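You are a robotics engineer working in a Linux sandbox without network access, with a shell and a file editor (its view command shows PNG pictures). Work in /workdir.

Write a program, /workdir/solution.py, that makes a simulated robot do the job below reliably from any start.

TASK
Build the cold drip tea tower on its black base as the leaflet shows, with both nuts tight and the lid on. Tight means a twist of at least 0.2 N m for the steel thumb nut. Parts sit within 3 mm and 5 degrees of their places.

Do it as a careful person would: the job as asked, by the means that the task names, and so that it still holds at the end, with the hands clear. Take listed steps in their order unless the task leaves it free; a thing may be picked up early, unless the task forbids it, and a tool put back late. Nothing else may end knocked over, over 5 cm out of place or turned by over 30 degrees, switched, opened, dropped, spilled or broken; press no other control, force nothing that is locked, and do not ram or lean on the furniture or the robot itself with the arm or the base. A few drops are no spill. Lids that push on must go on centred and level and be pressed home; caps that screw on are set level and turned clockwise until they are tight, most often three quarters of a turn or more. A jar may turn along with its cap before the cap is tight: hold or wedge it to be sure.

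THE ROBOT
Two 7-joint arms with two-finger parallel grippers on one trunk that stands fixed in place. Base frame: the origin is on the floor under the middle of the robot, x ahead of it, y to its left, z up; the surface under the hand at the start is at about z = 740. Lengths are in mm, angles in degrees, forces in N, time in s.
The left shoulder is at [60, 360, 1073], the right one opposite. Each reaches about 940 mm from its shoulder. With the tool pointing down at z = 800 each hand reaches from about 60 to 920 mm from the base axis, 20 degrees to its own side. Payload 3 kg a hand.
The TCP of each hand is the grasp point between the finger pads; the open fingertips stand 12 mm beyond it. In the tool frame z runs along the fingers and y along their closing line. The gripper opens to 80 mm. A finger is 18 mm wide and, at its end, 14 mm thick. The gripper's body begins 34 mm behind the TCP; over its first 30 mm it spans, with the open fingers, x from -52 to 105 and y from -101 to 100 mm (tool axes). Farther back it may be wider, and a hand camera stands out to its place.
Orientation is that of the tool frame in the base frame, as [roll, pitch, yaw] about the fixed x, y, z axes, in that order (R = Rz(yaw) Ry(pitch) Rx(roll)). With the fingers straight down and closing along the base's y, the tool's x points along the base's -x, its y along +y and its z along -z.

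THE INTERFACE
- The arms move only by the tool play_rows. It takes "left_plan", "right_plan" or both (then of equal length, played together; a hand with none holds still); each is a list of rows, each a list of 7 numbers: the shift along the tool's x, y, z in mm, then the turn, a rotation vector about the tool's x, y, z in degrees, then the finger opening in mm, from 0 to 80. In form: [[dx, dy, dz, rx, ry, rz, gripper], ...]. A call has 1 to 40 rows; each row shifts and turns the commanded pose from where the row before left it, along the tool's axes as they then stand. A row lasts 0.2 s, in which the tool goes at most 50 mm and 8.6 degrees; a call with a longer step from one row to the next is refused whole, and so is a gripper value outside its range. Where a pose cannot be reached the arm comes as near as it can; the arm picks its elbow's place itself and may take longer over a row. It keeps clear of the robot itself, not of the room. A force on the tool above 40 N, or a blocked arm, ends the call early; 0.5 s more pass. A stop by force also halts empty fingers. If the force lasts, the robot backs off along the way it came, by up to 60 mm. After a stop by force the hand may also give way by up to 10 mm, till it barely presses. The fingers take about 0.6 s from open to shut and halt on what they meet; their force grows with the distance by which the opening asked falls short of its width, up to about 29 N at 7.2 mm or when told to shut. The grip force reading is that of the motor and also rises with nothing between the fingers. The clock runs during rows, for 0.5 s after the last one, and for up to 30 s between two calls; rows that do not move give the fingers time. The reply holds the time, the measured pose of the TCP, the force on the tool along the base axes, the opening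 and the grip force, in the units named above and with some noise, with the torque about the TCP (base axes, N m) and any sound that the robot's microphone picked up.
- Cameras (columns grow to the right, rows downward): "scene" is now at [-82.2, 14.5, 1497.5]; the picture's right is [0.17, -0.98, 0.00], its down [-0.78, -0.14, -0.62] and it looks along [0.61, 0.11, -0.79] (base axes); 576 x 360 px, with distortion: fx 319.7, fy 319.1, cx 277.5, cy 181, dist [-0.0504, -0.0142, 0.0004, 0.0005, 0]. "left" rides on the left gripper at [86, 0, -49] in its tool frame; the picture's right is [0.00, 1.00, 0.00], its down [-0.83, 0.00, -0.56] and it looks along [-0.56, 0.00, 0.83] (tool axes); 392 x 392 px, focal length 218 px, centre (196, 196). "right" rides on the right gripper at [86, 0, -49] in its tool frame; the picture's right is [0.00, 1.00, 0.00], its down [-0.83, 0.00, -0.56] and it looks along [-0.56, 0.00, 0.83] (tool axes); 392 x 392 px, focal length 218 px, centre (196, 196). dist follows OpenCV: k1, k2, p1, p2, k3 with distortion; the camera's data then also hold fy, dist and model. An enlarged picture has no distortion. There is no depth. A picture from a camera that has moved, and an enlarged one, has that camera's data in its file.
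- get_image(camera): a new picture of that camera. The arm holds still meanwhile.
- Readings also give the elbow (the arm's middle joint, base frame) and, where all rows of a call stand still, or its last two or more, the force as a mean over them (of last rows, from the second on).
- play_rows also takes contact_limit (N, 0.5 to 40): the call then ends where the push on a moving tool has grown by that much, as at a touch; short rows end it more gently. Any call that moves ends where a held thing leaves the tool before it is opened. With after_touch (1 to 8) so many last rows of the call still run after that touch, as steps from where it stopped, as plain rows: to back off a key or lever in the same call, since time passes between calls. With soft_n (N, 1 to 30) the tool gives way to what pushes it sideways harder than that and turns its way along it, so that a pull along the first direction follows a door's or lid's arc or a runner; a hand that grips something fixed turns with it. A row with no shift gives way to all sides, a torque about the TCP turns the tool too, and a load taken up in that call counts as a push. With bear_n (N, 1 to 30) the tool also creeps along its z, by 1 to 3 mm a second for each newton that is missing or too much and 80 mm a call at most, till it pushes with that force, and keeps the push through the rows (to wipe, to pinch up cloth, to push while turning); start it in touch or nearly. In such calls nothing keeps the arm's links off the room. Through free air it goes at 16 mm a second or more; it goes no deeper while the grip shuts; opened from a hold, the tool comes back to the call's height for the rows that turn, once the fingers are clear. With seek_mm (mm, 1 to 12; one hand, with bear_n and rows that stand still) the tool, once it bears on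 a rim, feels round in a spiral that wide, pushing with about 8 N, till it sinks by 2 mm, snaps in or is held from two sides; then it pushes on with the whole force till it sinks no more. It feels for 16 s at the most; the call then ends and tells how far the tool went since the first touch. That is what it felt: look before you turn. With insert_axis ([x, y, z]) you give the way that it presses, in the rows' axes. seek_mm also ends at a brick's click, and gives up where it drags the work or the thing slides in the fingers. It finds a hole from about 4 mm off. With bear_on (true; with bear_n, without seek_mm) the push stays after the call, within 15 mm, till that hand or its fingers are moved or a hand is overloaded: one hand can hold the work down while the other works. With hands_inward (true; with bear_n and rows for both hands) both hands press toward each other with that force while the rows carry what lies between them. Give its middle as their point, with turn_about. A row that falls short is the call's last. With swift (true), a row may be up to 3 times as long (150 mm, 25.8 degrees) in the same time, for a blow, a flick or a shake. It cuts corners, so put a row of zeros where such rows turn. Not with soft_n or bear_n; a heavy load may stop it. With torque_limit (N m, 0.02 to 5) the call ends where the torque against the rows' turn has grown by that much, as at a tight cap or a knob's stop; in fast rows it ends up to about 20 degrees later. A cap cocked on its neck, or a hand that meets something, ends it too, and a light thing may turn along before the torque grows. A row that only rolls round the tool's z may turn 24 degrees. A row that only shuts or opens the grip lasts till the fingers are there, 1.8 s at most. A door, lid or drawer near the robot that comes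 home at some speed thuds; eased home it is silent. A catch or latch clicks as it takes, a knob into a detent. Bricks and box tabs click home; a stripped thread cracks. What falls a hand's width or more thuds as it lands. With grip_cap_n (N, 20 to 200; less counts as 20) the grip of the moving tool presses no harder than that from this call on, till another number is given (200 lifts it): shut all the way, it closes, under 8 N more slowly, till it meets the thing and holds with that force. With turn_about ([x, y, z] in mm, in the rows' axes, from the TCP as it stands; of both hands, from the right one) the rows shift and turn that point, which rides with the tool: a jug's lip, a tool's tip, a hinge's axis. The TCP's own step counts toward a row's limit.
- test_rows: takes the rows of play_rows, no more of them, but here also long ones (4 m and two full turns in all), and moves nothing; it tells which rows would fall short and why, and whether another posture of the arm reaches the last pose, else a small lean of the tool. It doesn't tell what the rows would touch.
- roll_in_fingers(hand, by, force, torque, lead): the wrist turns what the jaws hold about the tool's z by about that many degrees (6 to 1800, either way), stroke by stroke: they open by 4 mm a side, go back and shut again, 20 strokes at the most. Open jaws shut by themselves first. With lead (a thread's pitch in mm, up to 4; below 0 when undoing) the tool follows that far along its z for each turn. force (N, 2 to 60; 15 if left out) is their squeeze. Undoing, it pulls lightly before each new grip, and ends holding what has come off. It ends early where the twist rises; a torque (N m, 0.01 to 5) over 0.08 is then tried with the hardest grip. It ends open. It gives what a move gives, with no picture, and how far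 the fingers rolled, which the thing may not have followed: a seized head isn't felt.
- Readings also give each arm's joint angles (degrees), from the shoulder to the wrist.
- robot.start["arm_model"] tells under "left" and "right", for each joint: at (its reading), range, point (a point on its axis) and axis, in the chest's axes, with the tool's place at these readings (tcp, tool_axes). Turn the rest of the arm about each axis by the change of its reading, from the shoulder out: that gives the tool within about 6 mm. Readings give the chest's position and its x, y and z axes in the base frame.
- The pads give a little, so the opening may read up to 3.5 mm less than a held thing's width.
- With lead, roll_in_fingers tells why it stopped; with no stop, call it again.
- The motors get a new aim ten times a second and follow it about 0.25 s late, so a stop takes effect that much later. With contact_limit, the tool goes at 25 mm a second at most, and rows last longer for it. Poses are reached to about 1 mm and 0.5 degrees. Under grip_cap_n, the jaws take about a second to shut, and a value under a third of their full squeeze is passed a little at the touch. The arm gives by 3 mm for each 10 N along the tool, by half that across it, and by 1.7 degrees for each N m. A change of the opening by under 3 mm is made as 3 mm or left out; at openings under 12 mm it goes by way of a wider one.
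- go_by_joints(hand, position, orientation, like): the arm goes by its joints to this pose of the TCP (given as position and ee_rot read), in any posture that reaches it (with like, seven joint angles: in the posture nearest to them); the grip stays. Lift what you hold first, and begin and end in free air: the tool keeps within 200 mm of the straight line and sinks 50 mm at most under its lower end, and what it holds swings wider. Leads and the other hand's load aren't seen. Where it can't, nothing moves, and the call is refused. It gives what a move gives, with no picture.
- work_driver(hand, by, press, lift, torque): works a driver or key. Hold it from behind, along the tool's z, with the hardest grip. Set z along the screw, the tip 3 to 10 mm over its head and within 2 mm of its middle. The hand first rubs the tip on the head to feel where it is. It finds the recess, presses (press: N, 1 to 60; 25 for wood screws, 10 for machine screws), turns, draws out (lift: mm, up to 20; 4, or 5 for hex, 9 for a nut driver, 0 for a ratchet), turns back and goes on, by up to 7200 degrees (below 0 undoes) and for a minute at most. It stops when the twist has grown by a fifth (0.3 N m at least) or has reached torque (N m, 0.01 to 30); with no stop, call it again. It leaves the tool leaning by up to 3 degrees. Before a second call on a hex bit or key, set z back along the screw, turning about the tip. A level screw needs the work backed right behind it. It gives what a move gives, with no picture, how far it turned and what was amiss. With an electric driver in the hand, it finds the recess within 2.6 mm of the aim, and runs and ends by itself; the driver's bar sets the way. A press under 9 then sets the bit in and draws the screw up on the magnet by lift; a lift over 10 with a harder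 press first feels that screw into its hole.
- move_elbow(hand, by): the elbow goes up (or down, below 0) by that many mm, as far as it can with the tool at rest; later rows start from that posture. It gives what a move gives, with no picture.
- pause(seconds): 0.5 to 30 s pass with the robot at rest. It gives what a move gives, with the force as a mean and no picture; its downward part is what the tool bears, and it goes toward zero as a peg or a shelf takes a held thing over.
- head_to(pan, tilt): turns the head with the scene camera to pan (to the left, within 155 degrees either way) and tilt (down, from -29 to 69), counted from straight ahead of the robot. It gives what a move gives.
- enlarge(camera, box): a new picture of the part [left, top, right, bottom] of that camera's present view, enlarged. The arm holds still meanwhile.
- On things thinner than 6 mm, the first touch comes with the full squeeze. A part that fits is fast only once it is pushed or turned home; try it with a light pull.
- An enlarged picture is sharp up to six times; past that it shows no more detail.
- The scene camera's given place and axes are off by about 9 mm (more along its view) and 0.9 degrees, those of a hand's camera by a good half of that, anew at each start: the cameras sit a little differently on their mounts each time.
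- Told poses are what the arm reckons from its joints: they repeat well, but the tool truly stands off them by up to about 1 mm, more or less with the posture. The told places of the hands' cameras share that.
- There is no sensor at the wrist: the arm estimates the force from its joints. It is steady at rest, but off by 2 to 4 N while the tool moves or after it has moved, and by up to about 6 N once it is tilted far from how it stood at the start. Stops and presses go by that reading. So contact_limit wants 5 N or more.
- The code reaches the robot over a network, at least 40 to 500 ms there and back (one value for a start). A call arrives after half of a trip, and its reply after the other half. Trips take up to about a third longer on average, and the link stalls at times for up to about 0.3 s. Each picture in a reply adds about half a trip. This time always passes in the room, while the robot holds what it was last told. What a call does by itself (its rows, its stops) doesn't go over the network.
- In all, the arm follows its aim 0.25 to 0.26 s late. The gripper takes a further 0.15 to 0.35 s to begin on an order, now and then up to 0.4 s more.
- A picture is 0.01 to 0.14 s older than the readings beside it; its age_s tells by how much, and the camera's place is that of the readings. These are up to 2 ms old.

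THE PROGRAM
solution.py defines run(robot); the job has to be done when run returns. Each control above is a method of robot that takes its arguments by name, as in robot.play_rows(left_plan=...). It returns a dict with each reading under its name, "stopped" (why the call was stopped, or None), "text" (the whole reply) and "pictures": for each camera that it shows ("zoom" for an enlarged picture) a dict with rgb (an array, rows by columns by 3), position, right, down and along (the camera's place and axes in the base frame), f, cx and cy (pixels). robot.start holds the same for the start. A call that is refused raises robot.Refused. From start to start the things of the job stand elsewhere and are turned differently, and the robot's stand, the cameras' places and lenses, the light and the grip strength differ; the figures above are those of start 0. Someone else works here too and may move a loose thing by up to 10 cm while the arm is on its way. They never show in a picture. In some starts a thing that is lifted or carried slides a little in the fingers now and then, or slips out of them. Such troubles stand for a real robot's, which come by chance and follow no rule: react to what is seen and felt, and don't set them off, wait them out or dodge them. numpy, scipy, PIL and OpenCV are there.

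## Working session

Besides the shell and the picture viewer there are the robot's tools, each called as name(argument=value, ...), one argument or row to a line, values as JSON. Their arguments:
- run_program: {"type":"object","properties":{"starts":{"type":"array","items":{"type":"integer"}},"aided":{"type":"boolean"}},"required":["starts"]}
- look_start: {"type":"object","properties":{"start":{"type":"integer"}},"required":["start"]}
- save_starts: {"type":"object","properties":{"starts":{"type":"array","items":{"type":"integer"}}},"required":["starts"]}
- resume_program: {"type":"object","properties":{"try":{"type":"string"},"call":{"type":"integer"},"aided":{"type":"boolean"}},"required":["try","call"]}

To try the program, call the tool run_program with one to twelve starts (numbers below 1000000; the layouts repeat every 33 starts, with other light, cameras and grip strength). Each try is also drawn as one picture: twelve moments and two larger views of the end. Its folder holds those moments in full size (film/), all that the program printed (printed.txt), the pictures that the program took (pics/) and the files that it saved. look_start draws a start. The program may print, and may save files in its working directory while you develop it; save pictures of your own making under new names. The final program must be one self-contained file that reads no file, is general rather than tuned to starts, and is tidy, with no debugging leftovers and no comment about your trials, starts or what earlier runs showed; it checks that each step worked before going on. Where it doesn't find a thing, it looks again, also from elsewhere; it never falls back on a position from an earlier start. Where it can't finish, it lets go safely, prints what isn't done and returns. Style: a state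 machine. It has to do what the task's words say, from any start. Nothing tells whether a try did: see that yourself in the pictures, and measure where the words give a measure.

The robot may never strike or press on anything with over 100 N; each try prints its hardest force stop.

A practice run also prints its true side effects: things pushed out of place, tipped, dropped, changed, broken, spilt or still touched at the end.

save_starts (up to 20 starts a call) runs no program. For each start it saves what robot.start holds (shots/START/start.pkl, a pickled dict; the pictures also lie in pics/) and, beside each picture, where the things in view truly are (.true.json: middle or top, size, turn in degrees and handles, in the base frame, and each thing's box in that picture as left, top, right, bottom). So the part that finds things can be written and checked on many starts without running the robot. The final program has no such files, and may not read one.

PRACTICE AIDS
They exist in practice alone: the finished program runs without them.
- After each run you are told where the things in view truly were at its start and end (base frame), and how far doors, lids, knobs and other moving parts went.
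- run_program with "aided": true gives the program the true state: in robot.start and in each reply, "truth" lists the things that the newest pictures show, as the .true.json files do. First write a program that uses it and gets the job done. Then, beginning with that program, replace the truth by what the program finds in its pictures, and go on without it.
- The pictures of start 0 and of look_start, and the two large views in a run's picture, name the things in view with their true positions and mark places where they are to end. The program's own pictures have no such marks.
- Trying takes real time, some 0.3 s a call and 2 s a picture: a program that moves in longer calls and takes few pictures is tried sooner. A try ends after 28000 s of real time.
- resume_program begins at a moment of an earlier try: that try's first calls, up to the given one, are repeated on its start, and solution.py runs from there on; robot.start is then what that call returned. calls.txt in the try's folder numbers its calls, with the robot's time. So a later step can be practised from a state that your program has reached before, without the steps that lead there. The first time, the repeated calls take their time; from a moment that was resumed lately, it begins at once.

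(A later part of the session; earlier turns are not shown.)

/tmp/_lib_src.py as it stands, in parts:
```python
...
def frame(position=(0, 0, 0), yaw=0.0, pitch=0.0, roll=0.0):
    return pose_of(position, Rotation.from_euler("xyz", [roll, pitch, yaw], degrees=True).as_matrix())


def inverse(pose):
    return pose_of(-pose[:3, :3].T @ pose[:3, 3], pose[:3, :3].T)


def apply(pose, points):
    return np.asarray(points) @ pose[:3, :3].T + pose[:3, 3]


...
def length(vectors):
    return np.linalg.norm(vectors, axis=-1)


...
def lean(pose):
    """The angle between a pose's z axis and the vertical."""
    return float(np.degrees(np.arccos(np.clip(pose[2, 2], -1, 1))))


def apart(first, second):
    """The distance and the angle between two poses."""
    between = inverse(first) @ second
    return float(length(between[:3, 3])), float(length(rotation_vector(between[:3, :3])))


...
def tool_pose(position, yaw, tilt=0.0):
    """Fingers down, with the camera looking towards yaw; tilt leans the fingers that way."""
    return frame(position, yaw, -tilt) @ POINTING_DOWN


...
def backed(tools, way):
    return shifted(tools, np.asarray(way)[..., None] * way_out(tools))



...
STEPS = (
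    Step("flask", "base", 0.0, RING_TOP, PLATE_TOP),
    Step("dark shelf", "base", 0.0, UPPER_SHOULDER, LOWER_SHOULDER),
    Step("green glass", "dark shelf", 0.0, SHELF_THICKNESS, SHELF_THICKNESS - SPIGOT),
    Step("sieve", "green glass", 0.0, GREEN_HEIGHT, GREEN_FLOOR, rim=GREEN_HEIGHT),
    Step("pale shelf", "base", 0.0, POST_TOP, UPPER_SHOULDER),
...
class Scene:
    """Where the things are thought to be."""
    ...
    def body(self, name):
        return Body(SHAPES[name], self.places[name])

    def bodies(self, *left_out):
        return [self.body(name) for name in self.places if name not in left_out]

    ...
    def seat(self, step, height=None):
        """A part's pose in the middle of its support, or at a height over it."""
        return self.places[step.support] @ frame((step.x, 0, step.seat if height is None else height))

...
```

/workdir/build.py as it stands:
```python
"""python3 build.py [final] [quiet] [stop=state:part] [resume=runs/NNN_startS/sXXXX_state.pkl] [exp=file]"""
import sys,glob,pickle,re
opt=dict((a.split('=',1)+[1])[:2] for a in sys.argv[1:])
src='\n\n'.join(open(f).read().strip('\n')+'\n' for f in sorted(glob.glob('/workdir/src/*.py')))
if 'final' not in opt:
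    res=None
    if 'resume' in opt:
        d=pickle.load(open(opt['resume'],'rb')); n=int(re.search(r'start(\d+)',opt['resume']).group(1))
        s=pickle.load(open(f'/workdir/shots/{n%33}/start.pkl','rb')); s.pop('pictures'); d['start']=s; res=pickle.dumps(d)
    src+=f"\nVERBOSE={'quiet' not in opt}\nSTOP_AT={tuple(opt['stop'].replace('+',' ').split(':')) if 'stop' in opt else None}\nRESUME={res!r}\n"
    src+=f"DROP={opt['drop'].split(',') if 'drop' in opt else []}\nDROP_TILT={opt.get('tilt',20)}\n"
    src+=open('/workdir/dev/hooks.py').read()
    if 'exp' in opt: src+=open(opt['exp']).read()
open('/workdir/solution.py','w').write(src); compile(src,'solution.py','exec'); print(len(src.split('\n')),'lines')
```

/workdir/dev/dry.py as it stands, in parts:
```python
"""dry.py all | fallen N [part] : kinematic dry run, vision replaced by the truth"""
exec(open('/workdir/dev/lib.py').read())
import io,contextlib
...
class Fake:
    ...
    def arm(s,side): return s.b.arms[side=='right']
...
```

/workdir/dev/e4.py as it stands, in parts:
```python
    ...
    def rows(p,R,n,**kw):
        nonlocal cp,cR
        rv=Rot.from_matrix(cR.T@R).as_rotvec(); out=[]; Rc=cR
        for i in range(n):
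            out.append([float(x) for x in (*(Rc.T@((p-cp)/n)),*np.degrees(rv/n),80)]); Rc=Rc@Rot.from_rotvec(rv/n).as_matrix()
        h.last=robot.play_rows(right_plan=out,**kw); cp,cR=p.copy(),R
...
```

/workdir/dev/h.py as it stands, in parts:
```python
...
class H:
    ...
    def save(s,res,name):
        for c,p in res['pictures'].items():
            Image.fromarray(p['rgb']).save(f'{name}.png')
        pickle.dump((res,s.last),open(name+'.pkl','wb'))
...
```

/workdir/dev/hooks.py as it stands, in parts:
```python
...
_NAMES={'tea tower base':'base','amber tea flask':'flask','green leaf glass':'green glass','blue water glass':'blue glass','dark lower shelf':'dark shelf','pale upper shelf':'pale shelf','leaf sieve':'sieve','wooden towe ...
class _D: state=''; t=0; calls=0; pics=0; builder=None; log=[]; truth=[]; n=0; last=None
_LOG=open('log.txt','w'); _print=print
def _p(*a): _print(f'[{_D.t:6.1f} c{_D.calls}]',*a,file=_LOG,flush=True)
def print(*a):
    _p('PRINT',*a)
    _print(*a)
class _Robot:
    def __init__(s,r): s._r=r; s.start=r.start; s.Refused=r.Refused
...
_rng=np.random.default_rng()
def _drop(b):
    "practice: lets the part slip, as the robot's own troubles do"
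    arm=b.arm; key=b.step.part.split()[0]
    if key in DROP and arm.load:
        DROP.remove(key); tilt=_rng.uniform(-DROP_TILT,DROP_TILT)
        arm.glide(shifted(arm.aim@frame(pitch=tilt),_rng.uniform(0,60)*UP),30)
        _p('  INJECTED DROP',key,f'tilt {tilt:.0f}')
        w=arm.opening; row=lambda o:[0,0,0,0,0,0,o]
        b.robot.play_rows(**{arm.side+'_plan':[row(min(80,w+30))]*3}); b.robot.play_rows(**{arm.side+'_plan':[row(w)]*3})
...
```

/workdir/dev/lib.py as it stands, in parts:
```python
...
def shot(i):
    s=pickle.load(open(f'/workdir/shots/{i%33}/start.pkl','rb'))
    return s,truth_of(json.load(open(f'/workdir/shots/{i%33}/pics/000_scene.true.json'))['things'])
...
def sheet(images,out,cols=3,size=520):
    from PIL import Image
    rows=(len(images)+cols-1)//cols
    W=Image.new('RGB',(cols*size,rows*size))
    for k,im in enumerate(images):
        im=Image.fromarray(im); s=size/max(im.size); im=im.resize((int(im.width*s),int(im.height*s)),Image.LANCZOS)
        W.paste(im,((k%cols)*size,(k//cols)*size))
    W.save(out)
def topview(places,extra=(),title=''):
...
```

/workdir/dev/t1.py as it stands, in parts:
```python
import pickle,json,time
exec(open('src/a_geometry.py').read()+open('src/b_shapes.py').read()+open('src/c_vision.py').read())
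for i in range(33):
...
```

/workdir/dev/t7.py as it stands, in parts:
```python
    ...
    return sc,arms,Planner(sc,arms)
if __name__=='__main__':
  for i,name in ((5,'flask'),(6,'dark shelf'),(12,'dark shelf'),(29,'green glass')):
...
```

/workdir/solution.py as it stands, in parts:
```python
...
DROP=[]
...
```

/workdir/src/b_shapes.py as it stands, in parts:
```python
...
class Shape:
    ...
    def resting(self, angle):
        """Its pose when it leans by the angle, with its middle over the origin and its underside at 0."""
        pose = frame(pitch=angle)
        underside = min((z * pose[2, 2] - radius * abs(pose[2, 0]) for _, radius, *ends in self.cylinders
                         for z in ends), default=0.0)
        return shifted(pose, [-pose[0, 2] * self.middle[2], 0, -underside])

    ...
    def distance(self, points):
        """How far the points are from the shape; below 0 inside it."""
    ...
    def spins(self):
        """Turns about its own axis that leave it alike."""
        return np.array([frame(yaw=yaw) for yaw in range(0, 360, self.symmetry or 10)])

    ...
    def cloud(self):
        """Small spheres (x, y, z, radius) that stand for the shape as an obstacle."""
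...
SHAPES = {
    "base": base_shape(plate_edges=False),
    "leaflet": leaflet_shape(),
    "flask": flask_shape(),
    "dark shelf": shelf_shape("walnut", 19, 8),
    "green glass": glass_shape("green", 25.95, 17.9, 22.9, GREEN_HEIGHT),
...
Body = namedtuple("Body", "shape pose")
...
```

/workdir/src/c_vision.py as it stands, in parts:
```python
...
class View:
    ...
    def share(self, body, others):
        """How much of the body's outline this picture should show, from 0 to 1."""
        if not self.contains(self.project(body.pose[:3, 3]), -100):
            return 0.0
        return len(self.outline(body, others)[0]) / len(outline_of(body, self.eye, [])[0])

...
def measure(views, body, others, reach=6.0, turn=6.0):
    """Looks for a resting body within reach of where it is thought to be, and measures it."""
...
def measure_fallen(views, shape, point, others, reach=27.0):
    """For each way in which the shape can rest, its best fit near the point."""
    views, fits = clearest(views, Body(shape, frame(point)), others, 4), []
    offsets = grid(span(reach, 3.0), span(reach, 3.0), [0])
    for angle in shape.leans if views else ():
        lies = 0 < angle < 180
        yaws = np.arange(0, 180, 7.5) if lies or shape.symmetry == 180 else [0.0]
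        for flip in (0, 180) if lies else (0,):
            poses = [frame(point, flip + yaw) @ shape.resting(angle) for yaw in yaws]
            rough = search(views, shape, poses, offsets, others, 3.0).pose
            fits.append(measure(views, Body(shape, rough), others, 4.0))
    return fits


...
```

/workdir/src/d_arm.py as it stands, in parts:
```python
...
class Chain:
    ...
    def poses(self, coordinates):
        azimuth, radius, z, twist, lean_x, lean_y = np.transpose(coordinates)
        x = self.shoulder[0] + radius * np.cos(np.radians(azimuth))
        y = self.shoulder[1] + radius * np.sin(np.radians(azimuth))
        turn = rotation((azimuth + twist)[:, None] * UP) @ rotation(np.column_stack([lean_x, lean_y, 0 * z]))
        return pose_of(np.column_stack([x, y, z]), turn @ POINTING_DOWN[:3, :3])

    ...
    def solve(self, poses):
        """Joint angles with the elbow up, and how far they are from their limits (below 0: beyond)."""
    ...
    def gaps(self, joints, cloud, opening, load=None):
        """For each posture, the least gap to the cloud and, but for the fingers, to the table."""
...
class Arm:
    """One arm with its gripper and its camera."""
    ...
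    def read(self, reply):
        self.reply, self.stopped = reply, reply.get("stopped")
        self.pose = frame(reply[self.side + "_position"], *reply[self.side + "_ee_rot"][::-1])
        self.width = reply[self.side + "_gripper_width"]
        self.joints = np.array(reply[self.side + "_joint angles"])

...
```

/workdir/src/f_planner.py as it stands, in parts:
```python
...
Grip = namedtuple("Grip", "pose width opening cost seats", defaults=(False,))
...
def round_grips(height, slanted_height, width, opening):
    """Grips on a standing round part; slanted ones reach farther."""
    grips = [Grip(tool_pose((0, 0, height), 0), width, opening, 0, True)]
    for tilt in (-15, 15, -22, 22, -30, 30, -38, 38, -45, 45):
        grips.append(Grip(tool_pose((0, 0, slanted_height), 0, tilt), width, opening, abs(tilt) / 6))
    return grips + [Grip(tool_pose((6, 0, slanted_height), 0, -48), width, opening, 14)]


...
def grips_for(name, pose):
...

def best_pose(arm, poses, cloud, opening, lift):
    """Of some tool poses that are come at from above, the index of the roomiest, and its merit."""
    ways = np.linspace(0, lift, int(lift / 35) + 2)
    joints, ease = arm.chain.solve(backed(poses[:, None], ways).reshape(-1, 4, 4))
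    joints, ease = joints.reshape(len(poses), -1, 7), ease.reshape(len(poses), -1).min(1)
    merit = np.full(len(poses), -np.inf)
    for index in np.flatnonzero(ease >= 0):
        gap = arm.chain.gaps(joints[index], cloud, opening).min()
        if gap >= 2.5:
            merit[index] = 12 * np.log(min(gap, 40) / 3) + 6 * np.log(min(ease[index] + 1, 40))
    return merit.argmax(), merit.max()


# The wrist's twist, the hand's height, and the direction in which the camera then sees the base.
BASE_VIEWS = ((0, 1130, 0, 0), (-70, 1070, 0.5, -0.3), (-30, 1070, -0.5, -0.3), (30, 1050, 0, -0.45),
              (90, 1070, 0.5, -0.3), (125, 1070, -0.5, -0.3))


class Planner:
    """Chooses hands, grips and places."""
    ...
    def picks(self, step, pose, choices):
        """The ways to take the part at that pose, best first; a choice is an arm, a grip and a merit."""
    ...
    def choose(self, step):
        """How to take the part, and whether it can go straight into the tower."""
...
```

View /workdir/runs/015_start34/film.png

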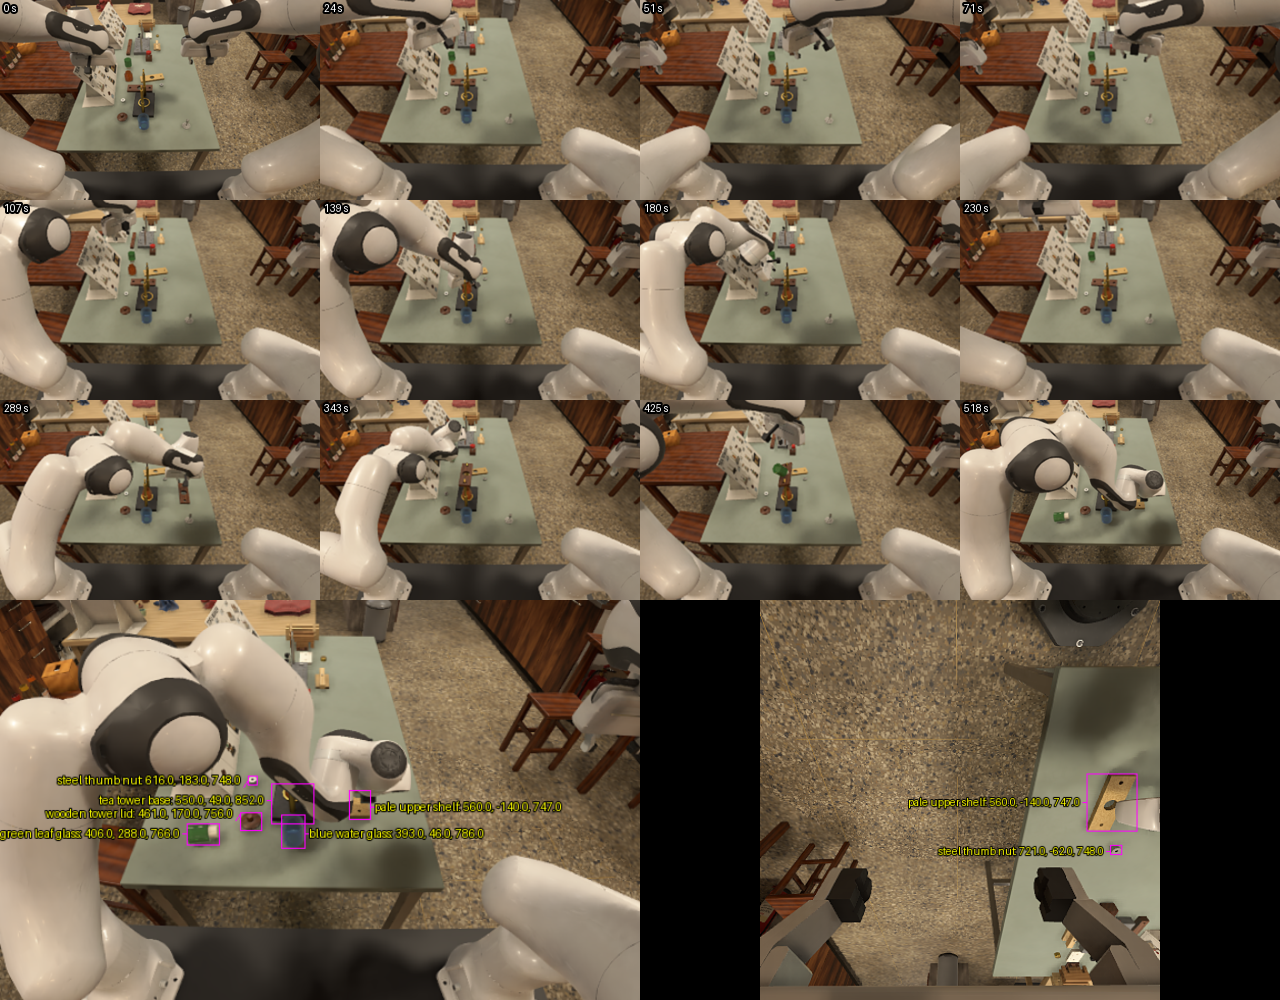

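```bash
cd /workdir && cat > dev/sub.py <<'EOF'
def sub(f,a,b):
    f='/workdir/'+f; s=open(f).read(); assert a in s,(f,a[:80]); assert s.count(a)==1,('many',a[:80]); open(f,'w').write(s.replace(a,b))
EOF
python3 - <<'EOF'
exec(open('/workdir/dev/sub.py').read())
s=open('src/f_planner.py').read()
a=s.index("def best_pose("); b=s.index("# The wrist's twist")
s=s[:a]+'''def best_pose(arm, poses, cloud, opening, lift):
    """Of some tool poses that are come at from above, the index of the roomiest, and its merit."""
    ways = np.linspace(0, lift, int(lift / 35) + 2)
    joints, ease = arm.chain.solve(backed(poses[:, None], ways).reshape(-1, 4, 4))
    joints, ease = joints.reshape(len(poses), -1, 7), ease.reshape(len(poses), -1).min(1)

    def merit_of(index, count):
        gap = arm.chain.gaps(joints[index, :count], cloud, opening).min() if ease[index] >= 0 else 0.0
        return 12 * np.log(min(gap, 40) / 3) + 6 * np.log(min(ease[index] + 1, 40)) if gap > 2.5 else -np.inf

    # The whole way down is checked only for those that are best at its end.
    merits, checked = [merit_of(index, 1) for index in range(len(poses))], set()
    while (best := int(np.argmax(merits))) not in checked:
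        merits[best] = merit_of(best, len(ways))
        checked.add(best)
    return best, merits[best]


'''+s[b:]
open('src/f_planner.py','w').write(s)
sub('src/b_shapes.py','range(0, 360, self.symmetry or 10)','range(0, 360, self.symmetry or 6)')
sub('src/f_planner.py','return grips + [Grip(tool_pose((6, 0, slanted_height), 0, -48), width, opening, 14)]','''return grips + [Grip(tool_pose((6, 0, slanted_height), 0, tilt), width, opening, 14) for tilt in (-22, -48)]''')
EOF
cat > dev/mc.py <<'EOF'
"""mc.py "range(..)" [part]: can the planner get at a fallen part?"""
exec(open('/workdir/dev/lib.py').read())
class R: pass
def case(seed,part=None):
    rng=np.random.default_rng(seed); s,T=shot(seed%33); r=R(); r.start=s
    arms=[Arm(r,'left'),Arm(r,'right')]; sc=Scene(); sc.places=dict(T); pl=Planner(sc,arms)
    sc.table=cv2.convexHull(np.float32([[213,-300],[1100,-300],[1100,500],[213,500]]))
    k=rng.integers(9) if part is None else [s.part for s in STEPS].index(part); st=STEPS[k]; sh=SHAPES[st.part]
    for s in STEPS[:k]: sc.places[s.part]=sc.seat(s); sc.built.append(s.part)
    while True:
        ang=rng.choice(sh.leans[1:] or [0]); a=T[st.part][:3,3]; b=T['base'][:3,3]
        at=a+(b-a)*rng.uniform(0,1)*(rng.random()<0.5)+[*rng.normal(size=2)*55,0]
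        p=frame(at,rng.uniform(0,360))@sh.resting(ang)
        pts=apply(p,np.vstack([sh.corners,sh.cloud[:,:3]]))
        if at[0]>225 and min(o.shape.distance(apply(inverse(o.pose),pts)).min() for o in sc.bodies(st.part))>0 and SHAPES['leaflet'].distance(apply(inverse(T['leaflet']),at))>5: break
    sc.places[st.part]=p; sc.disturbed=True
    return pl,st,ang,min(length((at-a.chain.shoulder)[:2]) for a in arms)
if __name__=='__main__':
  for seed in eval(sys.argv[1]):
    pl,st,ang,rad=case(seed,*sys.argv[2:]); t=time.time()
    try:
        res=pl.choose(st); pick=res[-2]; out=f'ok {res[0].part if len(res)>2 and res[0] is not st else ""} {"direct" if res[-1] else ""} w{pick.grip.width:.0f} tilt {180-lean(pick.pose):.0f}'
    except Trouble as e:
        out='FAIL '+str(e)[:30]; sc=pl.scene; keep=dict(sc.places); who=[]
        for n in [n for n in keep if n not in sc.built and n!=st.part and n!='base' and (n=='leaflet' or apart(keep[n],keep[st.part])[0]<230)]+['']:
            sc.places={k:v for k,v in keep.items() if k!=n} if n else {k:v for k,v in keep.items() if k in sc.built or k in('base','leaflet',st.part)}
            if pl.picks(st,keep[st.part],list(itertools.product(pl.arms,grips_for(st.part,keep[st.part]),[0.0]))): who.append(n or 'ALL-LOOSE')
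        sc.places=keep; out+=f' free without {who}'
        from PIL import Image; Image.fromarray(topview(keep,[sc.body(st.part)],str(seed))).save(f'/workdir/v/mc_{seed}.png')
    print(seed,st.part,f'lean {ang:.0f} r{rad:.0f} {time.time()-t:.0f}s',out,flush=True)
EOF
export OMP_NUM_THREADS=1; python3 dev/dry.py all "[29]"; rm -f v/mc_*; (timeout 540 python3 dev/mc.py "range(0,160,2)" > v/mc0.txt & timeout 540 python3 dev/mc.py "range(1,160,2)" > v/mc1.txt; wait); cat v/mc[01].txt | wc -l; grep -h FAIL v/mc[01].txt
```

```text
29 9s c331 sw177 green:l*52/22/L0 pale:l16/0/L0   | 
160
12 first nut lean 47 r606 2s FAIL neither hand can get at the pa free without []
22 second nut lean 90 r322 2s FAIL neither hand can get at the pa free without ['blue glass', 'ALL-LOOSE']
104 second nut lean 47 r542 3s FAIL neither hand can get at the pa free without []
106 pale shelf lean 0 r922 1s FAIL neither hand can get at the pa free without []
150 pale shelf lean 0 r932 1s FAIL neither hand can get at the pa free without []
154 green glass lean 70 r917 1s FAIL neither hand can get at the pa free without []
158 sieve lean 106 r545 3s FAIL neither hand can get at the pa free without []
5 second nut lean 180 r583 7s FAIL neither hand can get at the pa free without []
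21 green glass lean 180 r904 4s FAIL neither hand can get at the pa free without []
41 first nut lean 90 r528 1s FAIL neither hand can get at the pa free without ['leaflet']
55 lid lean 137 r440 2s FAIL neither hand can get at the pa free without ['leaflet']
83 second nut lean 47 r451 2s FAIL neither hand can get at the pa free without ['blue glass', 'ALL-LOOSE']
85 second nut lean 47 r408 3s FAIL neither hand can get at the pa free without []
101 green glass lean 180 r929 3s FAIL neither hand can get at the pa free without []
133 pale shelf lean 0 r852 1s FAIL neither hand can get at the pa free without []
139 sieve lean 106 r513 2s FAIL neither hand can get at the pa free without ['second nut', 'ALL-LOOSE']
```

```bash
cd /workdir && python3 - <<'EOF'
exec(open('/workdir/dev/sub.py').read())
sub('src/c_vision.py','''            fits.append(measure(views, Body(shape, rough), others, 4.0))
    return fits
''','''            fits.append(measure(views, Body(shape, rough), others, 4.0))
    return [fit for fit in fits if max(view.share(Body(shape, fit.pose), others) for view in views) > 0.6]
''')
sub('dev/hooks.py','''def _drop(b):''','''if DROP and DROP[0].startswith('rand'): DROP=list(_rng.choice(['flask','dark','green','sieve','pale','first','second','blue','lid'],int(DROP[0][4:]),replace=False,p=np.array([3,1,3,3,1,2,2,3,3])/21))
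def _drop(b):''')
sub('dev/hooks.py',"        _p('  INJECTED DROP',key,f'tilt {tilt:.0f}')","        print('INJECTED DROP',key,f'tilt {tilt:.0f}')")
sub('dev/hooks.py',"""    _p('PRINT',*a)
    _print(*a)""","""    _p('PRINT',*a)
    if a!=_D.last_print: _print(*a)
    _D.last_print=a""")
sub('dev/hooks.py',"class _D: state='';","class _D: last_print=None; state='';")
EOF
python3 build.py drop=rand4
```

```text
2278 lines
```

run_program(
  starts=[35,36,37,38,39,40],
  aided=true,
)

```text
start 35: the program ran to its end; ended at 340 s after 213 calls; force stops 0; side effects: none; picture: runs/016_start35/film.png
truly, at the start (base frame, mm): tea tower base middle [591.0, 14.0, 852.0], turned 93.0 degrees; amber tea flask middle [734.0, 10.0, 773.0], turned 170.0 degrees; green leaf glass middle [911.0, 116.0, 778.0], turned 148.0 degrees; blue water glass middle [419.0, 54.0, 786.0], turned 164.0 degrees; dark lower shelf middle [590.0, -198.0, 747.0], turned 167.0 degrees; pale upper shelf middle [788.0, -131.0, 747.0], turned -178.0 degrees; leaf sieve middle [374.0, 265.0, 769.0], turned 117.0 degrees; wooden tower lid middle [319.0, 84.0, 756.0], turned 0.0 degrees; steel thumb nut middle [455.0, 172.0, 748.0], turned -39.0 degrees; steel thumb nut middle [677.0, 153.0, 748.0], turned 88.0 degrees; tea tower leaflet middle [639.0, 354.0, 873.0], turned -1.0 degrees
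truly, at the end (base frame, mm): tea tower base middle [591.0, 14.0, 852.0], turned 93.0 degrees; amber tea flask middle [591.0, 14.0, 797.0], turned -95.0 degrees; green leaf glass middle [831.0, 174.0, 766.0], turned -126.0 degrees; blue water glass middle [419.0, 54.0, 786.0], turned 164.0 degrees; dark lower shelf middle [591.0, 14.0, 851.0], turned 93.0 degrees; pale upper shelf middle [788.0, -131.0, 747.0], turned -178.0 degrees; leaf sieve middle [374.0, 265.0, 769.0], turned 117.0 degrees; wooden tower lid middle [319.0, 84.0, 756.0], turned 0.0 degrees; steel thumb nut middle [455.0, 172.0, 748.0], turned -39.0 degrees; steel thumb nut middle [677.0, 153.0, 748.0], turned 88.0 degrees; press screw middle [1030.0, 25.0, 781.0], turned 0.0 degrees; screw stand middle [1030.0, 25.0, 756.0], turned 0.0 degrees; tofu maker base middle [1220.0, 85.0, 828.0], turned 0.0 degrees; cross beam middle [1220.0, 197.0, 750.0], turned 0.0 degrees; tea tower leaflet middle [639.0, 354.0, 873.0], turned -1.0 degrees; pressing board middle [1220.0, -45.0, 760.0], turned 0.0 degrees
INJECTED DROP flask tilt -14
set_down, flask: the part is not seen in the fingers
set_down, flask: the part has left the fingers
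INJECTED DROP green tilt 18
set_down, green glass: the part is not seen in the fingers
abandon, green glass: the part is not seen in the fingers
finish, green glass: the part has left the fingers
Not done; these are not in the tower: green glass, sieve, pale shelf, first nut, second nut, blue glass, lid.
calls 213 pics 70 t 340 cpu 43

start 36: the program ran to its end; ended at 165 s after 115 calls; force stops 0; side effects: none; picture: runs/016_start36/film.png
truly, at the start (base frame, mm): tea tower base middle [481.0, -12.0, 852.0], turned 8.0 degrees; amber tea flask middle [864.0, -19.0, 773.0], turned -96.0 degrees; green leaf glass middle [839.0, 98.0, 778.0], turned 33.0 degrees; blue water glass middle [402.0, 191.0, 786.0], turned -50.0 degrees; dark lower shelf middle [708.0, -20.0, 747.0], turned 1.0 degrees; pale upper shelf middle [809.0, -270.0, 747.0], turned -2.0 degrees; leaf sieve middle [298.0, 209.0, 769.0], turned -111.0 degrees; wooden tower lid middle [571.0, -184.0, 756.0], turned -139.0 degrees; steel thumb nut middle [297.0, -215.0, 748.0], turned 45.0 degrees; steel thumb nut middle [665.0, 56.0, 748.0], turned -46.0 degrees; tea tower leaflet middle [701.0, 304.0, 873.0], turned 2.0 degrees; press screw middle [980.0, -25.0, 781.0], turned 0.0 degrees
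truly, at the end (base frame, mm): tea tower base middle [481.0, -12.0, 852.0], turned 8.0 degrees; amber tea flask middle [953.0, 62.0, 773.0], turned -1.0 degrees; green leaf glass middle [839.0, 98.0, 778.0], turned 33.0 degrees; blue water glass middle [402.0, 191.0, 786.0], turned -50.0 degrees; dark lower shelf middle [708.0, -20.0, 747.0], turned 1.0 degrees; pale upper shelf middle [809.0, -270.0, 747.0], turned -2.0 degrees; leaf sieve middle [298.0, 209.0, 769.0], turned -111.0 degrees; wooden tower lid middle [571.0, -184.0, 756.0], turned -139.0 degrees; steel thumb nut middle [297.0, -215.0, 748.0], turned 45.0 degrees; steel thumb nut middle [665.0, 56.0, 748.0], turned -46.0 degrees
INJECTED DROP flask tilt -13
set_down, flask: the part is not seen in the fingers
set_down, flask: the part has left the fingers
choose, flask: neither hand can get at the part
Not done; these are not in the tower: flask, dark shelf, green glass, sieve, pale shelf, first nut, second nut, blue glass, lid.
calls 115 pics 41 t 165 cpu 32

start 37: the program ran to its end; ended at 1186 s after 679 calls; force stops 0; side effects: none; picture: runs/016_start37/film.png
truly, at the start (base frame, mm): tea tower base middle [458.0, 155.0, 852.0], turned -25.0 degrees; amber tea flask middle [743.0, -60.0, 773.0], turned 29.0 degrees; green leaf glass middle [877.0, 99.0, 778.0], turned -127.0 degrees; blue water glass middle [300.0, -6.0, 786.0], turned 171.0 degrees; dark lower shelf middle [629.0, 129.0, 747.0], turned 88.0 degrees; pale upper shelf middle [774.0, 214.0, 747.0], turned -171.0 degrees; leaf sieve middle [656.0, -33.0, 769.0], turned 118.0 degrees; wooden tower lid middle [411.0, -71.0, 756.0], turned 28.0 degrees; steel thumb nut middle [761.0, 29.0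, 748.0], turned 15.0 degrees; steel thumb nut middle [286.0, 96.0, 748.0], turned -10.0 degrees; tea tower leaflet middle [578.0, 416.0, 873.0], turned -2.0 degrees
truly, at the end (base frame, mm): 
INJECTED DROP flask tilt -5
carry, flask: the part has left the fingers
INJECTED DROP sieve tilt 4
carry, sieve: the part has left the fingers
INJECTED DROP first tilt 17
carry, first nut: the part has left the fingers
Not done; these are not in the tower: first nut, second nut, blue glass, lid.
calls 679 pics 160 t 1186 cpu 130

start 38: the program ran to its end; ended at 158 s after 98 calls; force stops 0; side effects: tt sieve is still touched; picture: runs/016_start38/film.png
truly, at the start (base frame, mm): tea tower base middle [526.0, 100.0, 852.0], turned 83.0 degrees; amber tea flask middle [917.0, -81.0, 773.0], turned 10.0 degrees; green leaf glass middle [832.0, 206.0, 778.0], turned 112.0 degrees; blue water glass middle [369.0, 104.0, 786.0], turned -3.0 degrees; dark lower shelf middle [669.0, 108.0, 747.0], turned -96.0 degrees; pale upper shelf middle [819.0, 67.0, 747.0], turned 113.0 degrees; leaf sieve middle [678.0, -105.0, 769.0], turned -65.0 degrees; wooden tower lid middle [576.0, -68.0, 756.0], turned 136.0 degrees; steel thumb nut middle [757.0, -71.0, 748.0], turned 50.0 degrees; steel thumb nut middle [497.0, -65.0, 748.0], turned -25.0 degrees; tea tower leaflet middle [658.0, 368.0, 873.0], turned -2.0 degrees
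truly, at the end (base frame, mm): 
INJECTED DROP flask tilt 12
set_down, flask: the part is not seen in the fingers
abandon, flask: the part is not seen in the fingers
finish, flask: the part has left the fingers
Not done; these are not in the tower: flask, dark shelf, green glass, sieve, pale shelf, first nut, second nut, blue glass, lid.
calls 98 pics 35 t 158 cpu 22

start 39: the program ran to its end; ended at 229 s after 128 calls; force stops 0; side effects: none; picture: runs/016_start39/film.png
truly, at the start (base frame, mm): tea tower base middle [447.0, 106.0, 852.0], turned -166.0 degrees; amber tea flask middle [877.0, 0.0, 773.0], turned -9.0 degrees; green leaf glass middle [883.0, 90.0, 778.0], turned -5.0 degrees; blue water glass middle [282.0, -21.0, 786.0], turned 29.0 degrees; dark lower shelf middle [630.0, 89.0, 747.0], turned -79.0 degrees; pale upper shelf middle [726.0, 31.0, 747.0], turned 86.0 degrees; leaf sieve middle [447.0, -109.0, 769.0], turned 80.0 degrees; wooden tower lid middle [421.0, -23.0, 756.0], turned -179.0 degrees; steel thumb nut middle [622.0, -35.0, 748.0], turned -110.0 degrees; steel thumb nut middle [494.0, -19.0, 748.0], turned -77.0 degrees; tea tower leaflet middle [563.0, 323.0, 873.0], turned 6.0 degrees
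truly, at the end (base frame, mm): tea tower base middle [447.0, 106.0, 852.0], turned -166.0 degrees; amber tea flask middle [917.0, -141.0, 768.0], turned -89.0 degrees; green leaf glass middle [884.0, 90.0, 778.0], turned -3.0 degrees; blue water glass middle [282.0, -21.0, 786.0], turned 29.0 degrees; dark lower shelf middle [630.0, 89.0, 747.0], turned -79.0 degrees; pale upper shelf middle [726.0, 31.0, 747.0], turned 86.0 degrees; leaf sieve middle [447.0, -109.0, 769.0], turned 80.0 degrees; wooden tower lid middle [421.0, -23.0, 756.0], turned -179.0 degrees; steel thumb nut middle [622.0, -35.0, 748.0], turned -110.0 degrees; steel thumb nut middle [494.0, -19.0, 748.0], turned -77.0 degrees; press screw middle [980.0, 25.0, 781.0], turned 0.0 degrees; screw stand middle [980.0, 25.0, 756.0], turned 0.0 degrees; tofu maker base middle [1170.0, 85.0, 828.0], turned 0.0 degrees; pressing board middle [1170.0, -45.0, 760.0], turned 0.0 degrees; cross beam middle [1170.0, 197.0, 750.0], turned 0.0 degrees; tea tower leaflet middle [563.0, 323.0, 873.0], turned 6.0 degrees
grasp, flask: the part is not under the fingers
INJECTED DROP flask tilt 6
set_down, flask: the part is not seen in the fingers
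abandon, flask: the part is not seen in the fingers
finish, flask: the part has left the fingers
Not done; these are not in the tower: flask, dark shelf, green glass, sieve, pale shelf, first nut, second nut, blue glass, lid.
calls 128 pics 45 t 229 cpu 33

start 40: the program ran to its end; ended at 1177 s after 596 calls; force stops 0; side effects: none; picture: runs/016_start40/film.png
truly, at the start (base frame, mm): tea tower base middle [435.0, 241.0, 852.0], turned 10.0 degrees; amber tea flask middle [808.0, 60.0, 773.0], turned -155.0 degrees; green leaf glass middle [680.0, 320.0, 778.0], turned -28.0 degrees; blue water glass middle [269.0, 278.0, 786.0], turned -81.0 degrees; dark lower shelf middle [626.0, 105.0, 747.0], turned 97.0 degrees; pale upper shelf middle [842.0, 256.0, 747.0], turned 98.0 degrees; leaf sieve middle [419.0, 43.0, 769.0], turned -28.0 degrees; wooden tower lid middle [319.0, 86.0, 756.0], turned 117.0 degrees; steel thumb nut middle [723.0, 220.0, 748.0], turned -88.0 degrees; steel thumb nut middle [515.0, 127.0, 748.0], turned -96.0 degrees; tea tower leaflet middle [673.0, 496.0, 873.0], turned -5.0 degrees
truly, at the end (base frame, mm): tea tower base middle [435.0, 241.0, 852.0], turned 11.0 degrees; amber tea flask middle [434.0, 241.0, 797.0], turned -1.0 degrees; green leaf glass middle [435.0, 241.0, 874.0], turned 109.0 degrees; blue water glass middle [269.0, 278.0, 786.0], turned -81.0 degrees; dark lower shelf middle [434.0, 241.0, 851.0], turned -169.0 degrees; pale upper shelf middle [435.0, 241.0, 943.0], turned 11.0 degrees; wooden tower lid middle [319.0, 86.0, 756.0], turned 117.0 degrees; steel thumb nut middle [525.0, 69.0, 752.0], turned -60.0 degrees; steel thumb nut middle [372.0, 230.0, 958.0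], turned -75.0 degrees
INJECTED DROP flask tilt -4
set_down, flask: the part is not seen in the fingers
set_down, flask: the part has left the fingers
INJECTED DROP green tilt 14
carry, green glass: the part has left the fingers
INJECTED DROP second tilt 10
carry, second nut: the part has left the fingers
choose, second nut: neither hand can get at the part
Not done; these are not in the tower: second nut, blue glass, lid.
calls 596 pics 179 t 1177 cpu 180
```

```bash
cd /workdir && cat > dev/ev.sh <<'EOF'
#!/bin/bash
# ev.sh run_dir [from-pattern] [n]: events only
awk -v p="${2:-STATE}" '$0~p{f=1} f' $1/log.txt | grep -v '  rows[0-9]\|  go_by\|route\|steer err\|lower free $\|calibrate\|STATE \(grasp\|lift\|align\|settle\|release\|insert\|approach\|check\)\|confirm base True\|  leaflet' | sed -e 's/ cpu [0-9]* pics [0-9]*//' -e 's/  */ /g' | cut -c1-${W:-190} | head -${3:-60}
EOF
chmod +x dev/ev.sh; dev/ev.sh runs/016_start37 "INJECTED DROP first" 60; dev/ev.sh runs/016_start40 "INJECTED DROP second" 12
```

```text
[ 852.5 c490] PRINT INJECTED DROP first tilt 17
[ 855.9 c492] STATE carry first nut
[ 857.8 c493] PRINT carry, first nut: the part has left the fingers
[ 857.8 c493] STATE recover first nut
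[ 858.9 c494] STATE survey first nut
[ 880.8 c512] accept find first nut True q [0.65 0.65 0.59 0.53] col 0.90 [501.42 30.89 739.45] yaw -10.98 lean 0.00 moved 
[ 880.8 c512] STATE choose first nut
[ 880.8 c512] choose first nut right direct w 25 tilt 0 gap 17 ease 58 [501.42 30.89 755.45] part lean 0
[ 904.6 c520] accept confirm first nut True q [0.58] col 0.97 [501.5 32.25 739.39] yaw -5.43 lean 0.00 moved [ 0.08 1.36 -0.06] 
[ 904.6 c520] accept confirm first nut True q [0.58] col 0.97 [501.47 32.23 739.33] yaw -4.98 lean 0.00 moved [-0.03 -0.02 -0.06] 
[ 904.6 c521] accept inspect first nut True q [0.88 0.7 0.5 0.49] col 0.85 [501.43 33.1 755.92] yaw 171.38 lean 180.00 moved [-0.04 0.87 16.59] 
[ 904.6 c521] STATE choose first nut
[ 904.6 c521] choose first nut left RELAY w 25 tilt 45 gap 13 ease 59 [501.43 33.1 757.27] part lean 180
[ 925.2 c531] accept confirm lid True q [0.81] col 0.93 [412.08 -68.85 739.62] yaw 0.00 lean 0.01 moved [1.34 1.5 0.05] 
[ 925.2 c531] accept confirm first nut True q [0.58] col 0.99 [502.67 34.07 755.93] yaw -178.77 lean 180.00 moved [1.24 0.97 0.01] 
[ 925.2 c531] accept confirm first nut True q [0.57] col 0.99 [502.68 34.07 755.94] yaw 175.70 lean 180.00 moved [ 0.01 -0.01 0.01] 
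[ 925.2 c532] accept inspect first nut True q [1. 0.91 0.56 0.52] col 1.00 [502.82 34.26 739.68] yaw -8.68 lean 0.00 moved [ 0.14 0.2 -16.26] 
[ 925.2 c532] STATE choose first nut
[ 925.2 c532] choose first nut right direct w 25 tilt 0 gap 13 ease 59 [502.82 34.26 755.68] part lean 0
[ 942.5 c542] accept confirm lid True q [0.76] col 0.90 [410.54 -70.27 739.83] yaw 0.00 lean 0.01 moved [-1.54 -1.42 0.22] 
[ 942.5 c542] accept confirm first nut True q [0.72] col 0.94 [501.42 32.36 739.57] yaw -8.90 lean 0.00 moved [-1.4 -1.91 -0.11] 
[ 942.5 c542] accept confirm first nut True q [0.73] col 0.94 [501.38 32.39 739.46] yaw -9.15 lean 0.00 moved [-0.04 0.04 -0.11] 
[ 942.5 c543] accept inspect first nut True q [0.86 0.68 0.48 0.45] col 0.86 [501.22 33.17 756.05] yaw 169.66 lean 180.00 moved [-0.16 0.77 16.59] 
[ 942.5 c543] STATE choose first nut
[ 942.5 c543] choose first nut left RELAY w 25 tilt 45 gap 13 ease 54 [501.22 33.17 757.4 ] part lean 180
[ 963.8 c553] accept confirm first nut True q [0.58] col 0.98 [502.15 34.04 756.05] yaw 174.71 lean 180.00 moved [ 0.92 0.87 -0. ] 
[ 963.8 c553] accept confirm first nut True q [0.58] col 0.98 [502.12 34.05 756.04] yaw 179.66 lean 180.00 moved [-0.03 0.02 -0. ] 
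[ 963.8 c554] accept inspect first nut True q [1. 0.95 0.57 0.54] col 1.00 [502.15 34.78 739.8 ] yaw -8.64 lean 0.00 moved [ 0.03 0.72 -16.24] 
[ 963.8 c554] STATE choose first nut
[ 963.8 c554] choose first nut right direct w 25 tilt 0 gap 13 ease 59 [502.15 34.78 755.8 ] part lean 0
[ 982.4 c564] accept confirm first nut True q [0.72] col 0.95 [501.55 32.52 739.71] yaw -8.70 lean 0.00 moved [-0.59 -2.26 -0.09] 
[ 982.4 c564] accept confirm first nut True q [0.73] col 0.95 [501.55 32.53 739.62] yaw -9.02 lean 0.00 moved [-0. 0.01 -0.09] 
[ 982.4 c565] accept inspect first nut True q [0.9 0.71 0.52 0.48] col 0.85 [501.25 33.29 756.16] yaw 172.25 lean 180.00 moved [-0.3 0.76 16.54] 
[ 982.4 c565] STATE choose first nut
[ 982.4 c565] choose first nut left RELAY w 25 tilt 45 gap 13 ease 59 [501.25 33.29 757.51] part lean 180
[1002.0 c575] accept confirm first nut True q [0.57] col 0.99 [502.84 33.81 756.16] yaw 172.29 lean 180.00 moved [1.59 0.51 0. ] 
[1002.0 c575] accept confirm first nut True q [0.59] col 0.99 [502.81 33.82 756.17] yaw 167.75 lean 180.00 moved [-0.03 0.01 0. ] 
[1002.0 c576] accept inspect first nut True q [1. 0.92 0.62 0.5 ] col 1.00 [502.89 34.09 739.92] yaw -8.56 lean 0.00 moved [ 0.08 0.27 -16.25] 
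[1002.0 c576] STATE choose first nut
[1002.0 c576] choose first nut right direct w 25 tilt 0 gap 13 ease 59 [502.89 34.09 755.92] part lean 0
[1018.4 c586] accept confirm lid True q [0.78] col 0.90 [410.85 -70.39 740.5 ] yaw 0.00 lean 0.02 moved [-1.43 -1.48 0.22] 
[1018.4 c586] accept confirm first nut True q [0.77] col 0.94 [501.9 31.89 739.84] yaw -8.52 lean 0.00 moved [-0.99 -2.2 -0.08] 
[1018.4 c586] accept confirm first nut True q [0.78] col 0.94 [501.81 32. 739.75] yaw -8.57 lean 0.00 moved [-0.08 0.11 -0.09] 
[1018.4 c587] accept inspect first nut True q [0.87 0.72 0.45 0.44] col 0.86 [501.4 32.9 756.26] yaw 171.35 lean 180.00 moved [-0.42 0.9 16.51] 
[1018.4 c587] STATE choose first nut
[1018.4 c587] choose first nut left RELAY w 25 tilt 45 gap 13 ease 53 [501.4 32.9 757.61] part lean 180
[1041.2 c597] accept confirm first nut True q [0.55] col 0.99 [501.99 33.89 756.26] yaw 176.65 lean 180.00 moved [ 0.59 0.99 -0. ] 
[1041.2 c597] accept confirm first nut True q [0.55] col 0.99 [501.99 33.89 756.25] yaw 161.83 lean 180.00 moved [ 0.01 0. -0. ] 
[1041.2 c598] accept inspect first nut True q [1. 0.95 0.55 0.54] col 1.00 [502.03 34.48 739.97] yaw -8.64 lean 0.00 moved [ 0.04 0.6 -16.28] 
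[1041.2 c598] STATE choose first nut
[1041.2 c598] choose first nut right direct w 25 tilt 0 gap 13 ease 59 [502.03 34.49 755.97] part lean 0
[1059.9 c608] accept confirm first nut True q [0.7] col 0.95 [501.63 32.34 739.88] yaw -8.20 lean 0.00 moved [-0.4 -2.15 -0.09] 
[1059.9 c608] accept confirm first nut True q [0.7] col 0.95 [501.67 32.2 739.8 ] yaw -7.70 lean 0.00 moved [ 0.04 -0.14 -0.09] 
[1059.9 c609] accept inspect first nut True q [0.86 0.75 0.55 0.52] col 0.86 [501.3 32.95 756.22] yaw 171.44 lean 180.00 moved [-0.36 0.75 16.42] 
[1059.9 c609] STATE choose first nut
[1059.9 c609] choose first nut left RELAY w 25 tilt 45 gap 13 ease 53 [501.3 32.96 757.57] part lean 180
[1081.6 c619] accept confirm first nut True q [0.56] col 0.99 [502.03 33.78 756.2 ] yaw 176.23 lean 180.00 moved [ 0.73 0.82 -0.02] 
[1081.6 c619] accept confirm first nut True q [0.56] col 0.98 [502.01 33.77 756.19] yaw 170.89 lean 180.00 moved [-0.02 -0.01 -0.01] 
[1081.6 c620] accept inspect first nut True q [1. 0.95 0.46 0.46] col 1.00 [502.06 34.47 739.91] yaw -8.66 lean 0.00 moved [ 0.05 0.7 -16.28] 
[1081.6 c620] STATE choose first nut
[ 847.1 c416] PRINT INJECTED DROP second tilt 10
[ 850.1 c418] STATE carry second nut
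[ 851.3 c419] PRINT carry, second nut: the part has left the fingers
[ 851.3 c419] STATE recover second nut
[ 852.6 c420] STATE survey second nut
[ 872.3 c438] accept confirm lid True q [0.78] col 0.93 [318.43 86.3 738.82] yaw 0.00 lean 0.00 moved [ 1.61 1.25 -0.6 ] | truth-est [ 0.57 -0.3 0.93] yaw 117.0 tilt 0
[ 872.3 c438] accept find second nut True q [0.57 0.5 0.5 0.46] col 0.03 [570.18 239.19 752.58] yaw 17.31 lean 90.00 moved | truth-est [ 0.54 0.9 -0.58] yaw 105.0 tilt 90
[ 872.3 c438] STATE choose second nut
[ 872.3 c438] choose second nut left RELAY w 25 tilt 45 gap 11 ease 51 [564.39 237.63 757.75] part lean 90
[ 890.1 c442] accept confirm second nut False q [0.4] col 0.27 [569.63 240.89 752.59] yaw 13.27 lean 90.00 moved [-0.55 1.7 0.02] | truth-est [ 1.17 -1.14 -0.59] yaw 105.0 tilt 90
[ 890.1 c442] accept find second nut True q [0.98 0.83 0.82 0.74] col 0.00 [519.98 232.49 752.61] yaw -167.68 lean 90.00 moved [-50.2 -6.7 0.03] | truth-est [35.19 3.85 -0.61] yaw 105.0 tilt
[ 890.1 c442] accept confirm second nut True q [0.99] col 0.00 [516.83 246.43 752.62] yaw -166.12 lean 90.00 moved [-3.16 13.95 0.01] | truth-est [ 38.39 -10.29 -0.62] yaw 105.0 tilt 90
```

```bash
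cd /workdir && cat > dev/ov.py <<'EOF'
"""ov.py run pattern a b [cols size]: sheet of overlays [a:b]"""
exec(open('/workdir/dev/lib.py').read())
from PIL import Image
fs=sorted(f for p in sys.argv[2].split(',') for f in glob.glob(sys.argv[1]+'/o*'+p+'*.jpg'))
fs=fs[int(sys.argv[3]):int(sys.argv[4]) if sys.argv[4]!='-' else None]; print([os.path.basename(f) for f in fs])
sheet([np.array(Image.open(f)) for f in fs],'/workdir/v/a.png',*[int(a) for a in sys.argv[5:7]] or (3,420))
EOF
python3 dev/ov.py runs/016_start37 inspect_first 0 2 2 500; cp v/a.png v/b.png; dev/ev.sh runs/016_start40 "INJECTED DROP second" 40 | tail -28; python3 dev/ov.py runs/016_start40 second_nut 1 10
```

```text
['o131_inspect_first_nut.jpg', 'o139_inspect_first_nut.jpg']
[ 890.1 c443] accept inspect second nut True q [0.8 0.58] col 0.00 [514.95 244.97 753.05] yaw 12.19 lean 90.00 moved [-1.88 -1.46 0.43] | truth-est [40.22 -8.64 -1.05] yaw 105.0 tilt 90
[ 890.1 c443] STATE choose second nut
[ 890.1 c443] PRINT choose, second nut: neither hand can get at the part
[ 890.1 c443] STATE recover second nut
[ 898.8 c444] STATE survey second nut
[ 916.5 c461] accept find second nut True q [0.56 0.53 0.49 0.48] col 0.05 [570.14 239.56 752.58] yaw 22.52 lean 90.00 moved | truth-est [ 0.57 0.59 -0.58] yaw 105.0 tilt 90
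[ 916.5 c461] STATE choose second nut
[ 916.5 c461] choose second nut left RELAY w 25 tilt 45 gap 11 ease 51 [564.36 237.94 757.76] part lean 90
[ 934.3 c465] accept confirm second nut False q [0.34] col 0.40 [570.99 237.27 752.59] yaw 21.31 lean 90.00 moved [ 0.85 -2.29 0.01] | truth-est [-0.38 3.21 -0.59] yaw 105.0 tilt 90
[ 934.3 c465] accept find second nut True q [0.94 0.84 0.67 0.62] col 0.00 [517.45 244.15 752.61] yaw 6.22 lean 90.00 moved [-52.69 4.59 0.03] | truth-est [37.64 -7.33 -0.61] yaw 105.0 tilt 
[ 934.3 c465] accept confirm second nut True q [0.84] col 0.00 [509.08 247.69 752.61] yaw 12.41 lean 90.00 moved [-8.37 3.55 0. ] | truth-est [ 46.08 -11.3 -0.61] yaw 105.0 tilt 90
[ 934.3 c466] accept inspect second nut True q [0.78 0.64] col 0.00 [515.99 240.39 753.05] yaw 10.50 lean 90.00 moved [ 6.91 -7.3 0.43] | truth-est [39.13 -3.76 -1.05] yaw 105.0 tilt 90
[ 934.3 c466] STATE choose second nut
[ 934.3 c466] PRINT choose, second nut: neither hand can get at the part
[ 934.3 c466] STATE recover second nut
[ 942.5 c467] STATE survey second nut
[ 958.7 c484] accept find second nut True q [0.57 0.47 0.47 0.46] col 0.05 [569.89 239.71 752.57] yaw 20.25 lean 90.00 moved | truth-est [ 0.8 0.47 -0.57] yaw 105.0 tilt 90
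[ 958.7 c484] STATE choose second nut
[ 958.7 c484] choose second nut left RELAY w 25 tilt 45 gap 11 ease 51 [564.12 238.07 757.75] part lean 90
[ 976.7 c488] accept confirm second nut True q [0.46] col 0.40 [569.56 241.85 752.58] yaw 20.50 lean 90.00 moved [-0.34 2.13 0. ] | truth-est [ 1.08 -1.45 -0.58] yaw 105.0 tilt 90
[ 976.7 c488] accept confirm second nut False q [0.39] col 0.38 [570.87 237.97 752.57] yaw 20.14 lean 90.00 moved [ 1.31 -3.88 -0.01] | truth-est [-0.25 2.47 -0.57] yaw 105.0 tilt 90
[ 976.7 c488] accept find second nut True q [1. 0.69 0.68 0.65] col 0.00 [516.66 250.17 752.61] yaw -167.04 lean 90.00 moved [-52.9 8.33 0.04] | truth-est [ 38.53 -13.87 -0.61] yaw 105.0 til
[ 976.7 c489] accept inspect second nut True q [0.87 0.78] col 0.00 [514.76 246.74 753.04] yaw 10.76 lean 90.00 moved [-1.89 -3.43 0.43] | truth-est [ 40.37 -10.19 -1.04] yaw 105.0 tilt 90
[ 976.7 c489] STATE choose second nut
[ 976.7 c489] PRINT choose, second nut: neither hand can get at the part
[ 976.7 c489] STATE recover second nut
[ 985.2 c490] STATE survey second nut
[1002.9 c507] accept find second nut True q [0.57 0.47 0.43 0.41] col 0.04 [570.04 239.18 752.58] yaw 15.63 lean 90.00 moved | truth-est [ 0.71 0.8 -0.58] yaw 105.0 tilt 90
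['o103_confirm_second_nut.jpg', 'o104_confirm_second_nut.jpg', 'o105_inspect_second_nut.jpg', 'o106_confirm_second_nut.jpg', 'o107_confirm_second_nut.jpg', 'o110_find_second_nut.jpg', 'o112_confirm_second_nut.jpg', 'o113_find_second_nut.jpg', 'o114_confirm_second_nut.jpg']
```

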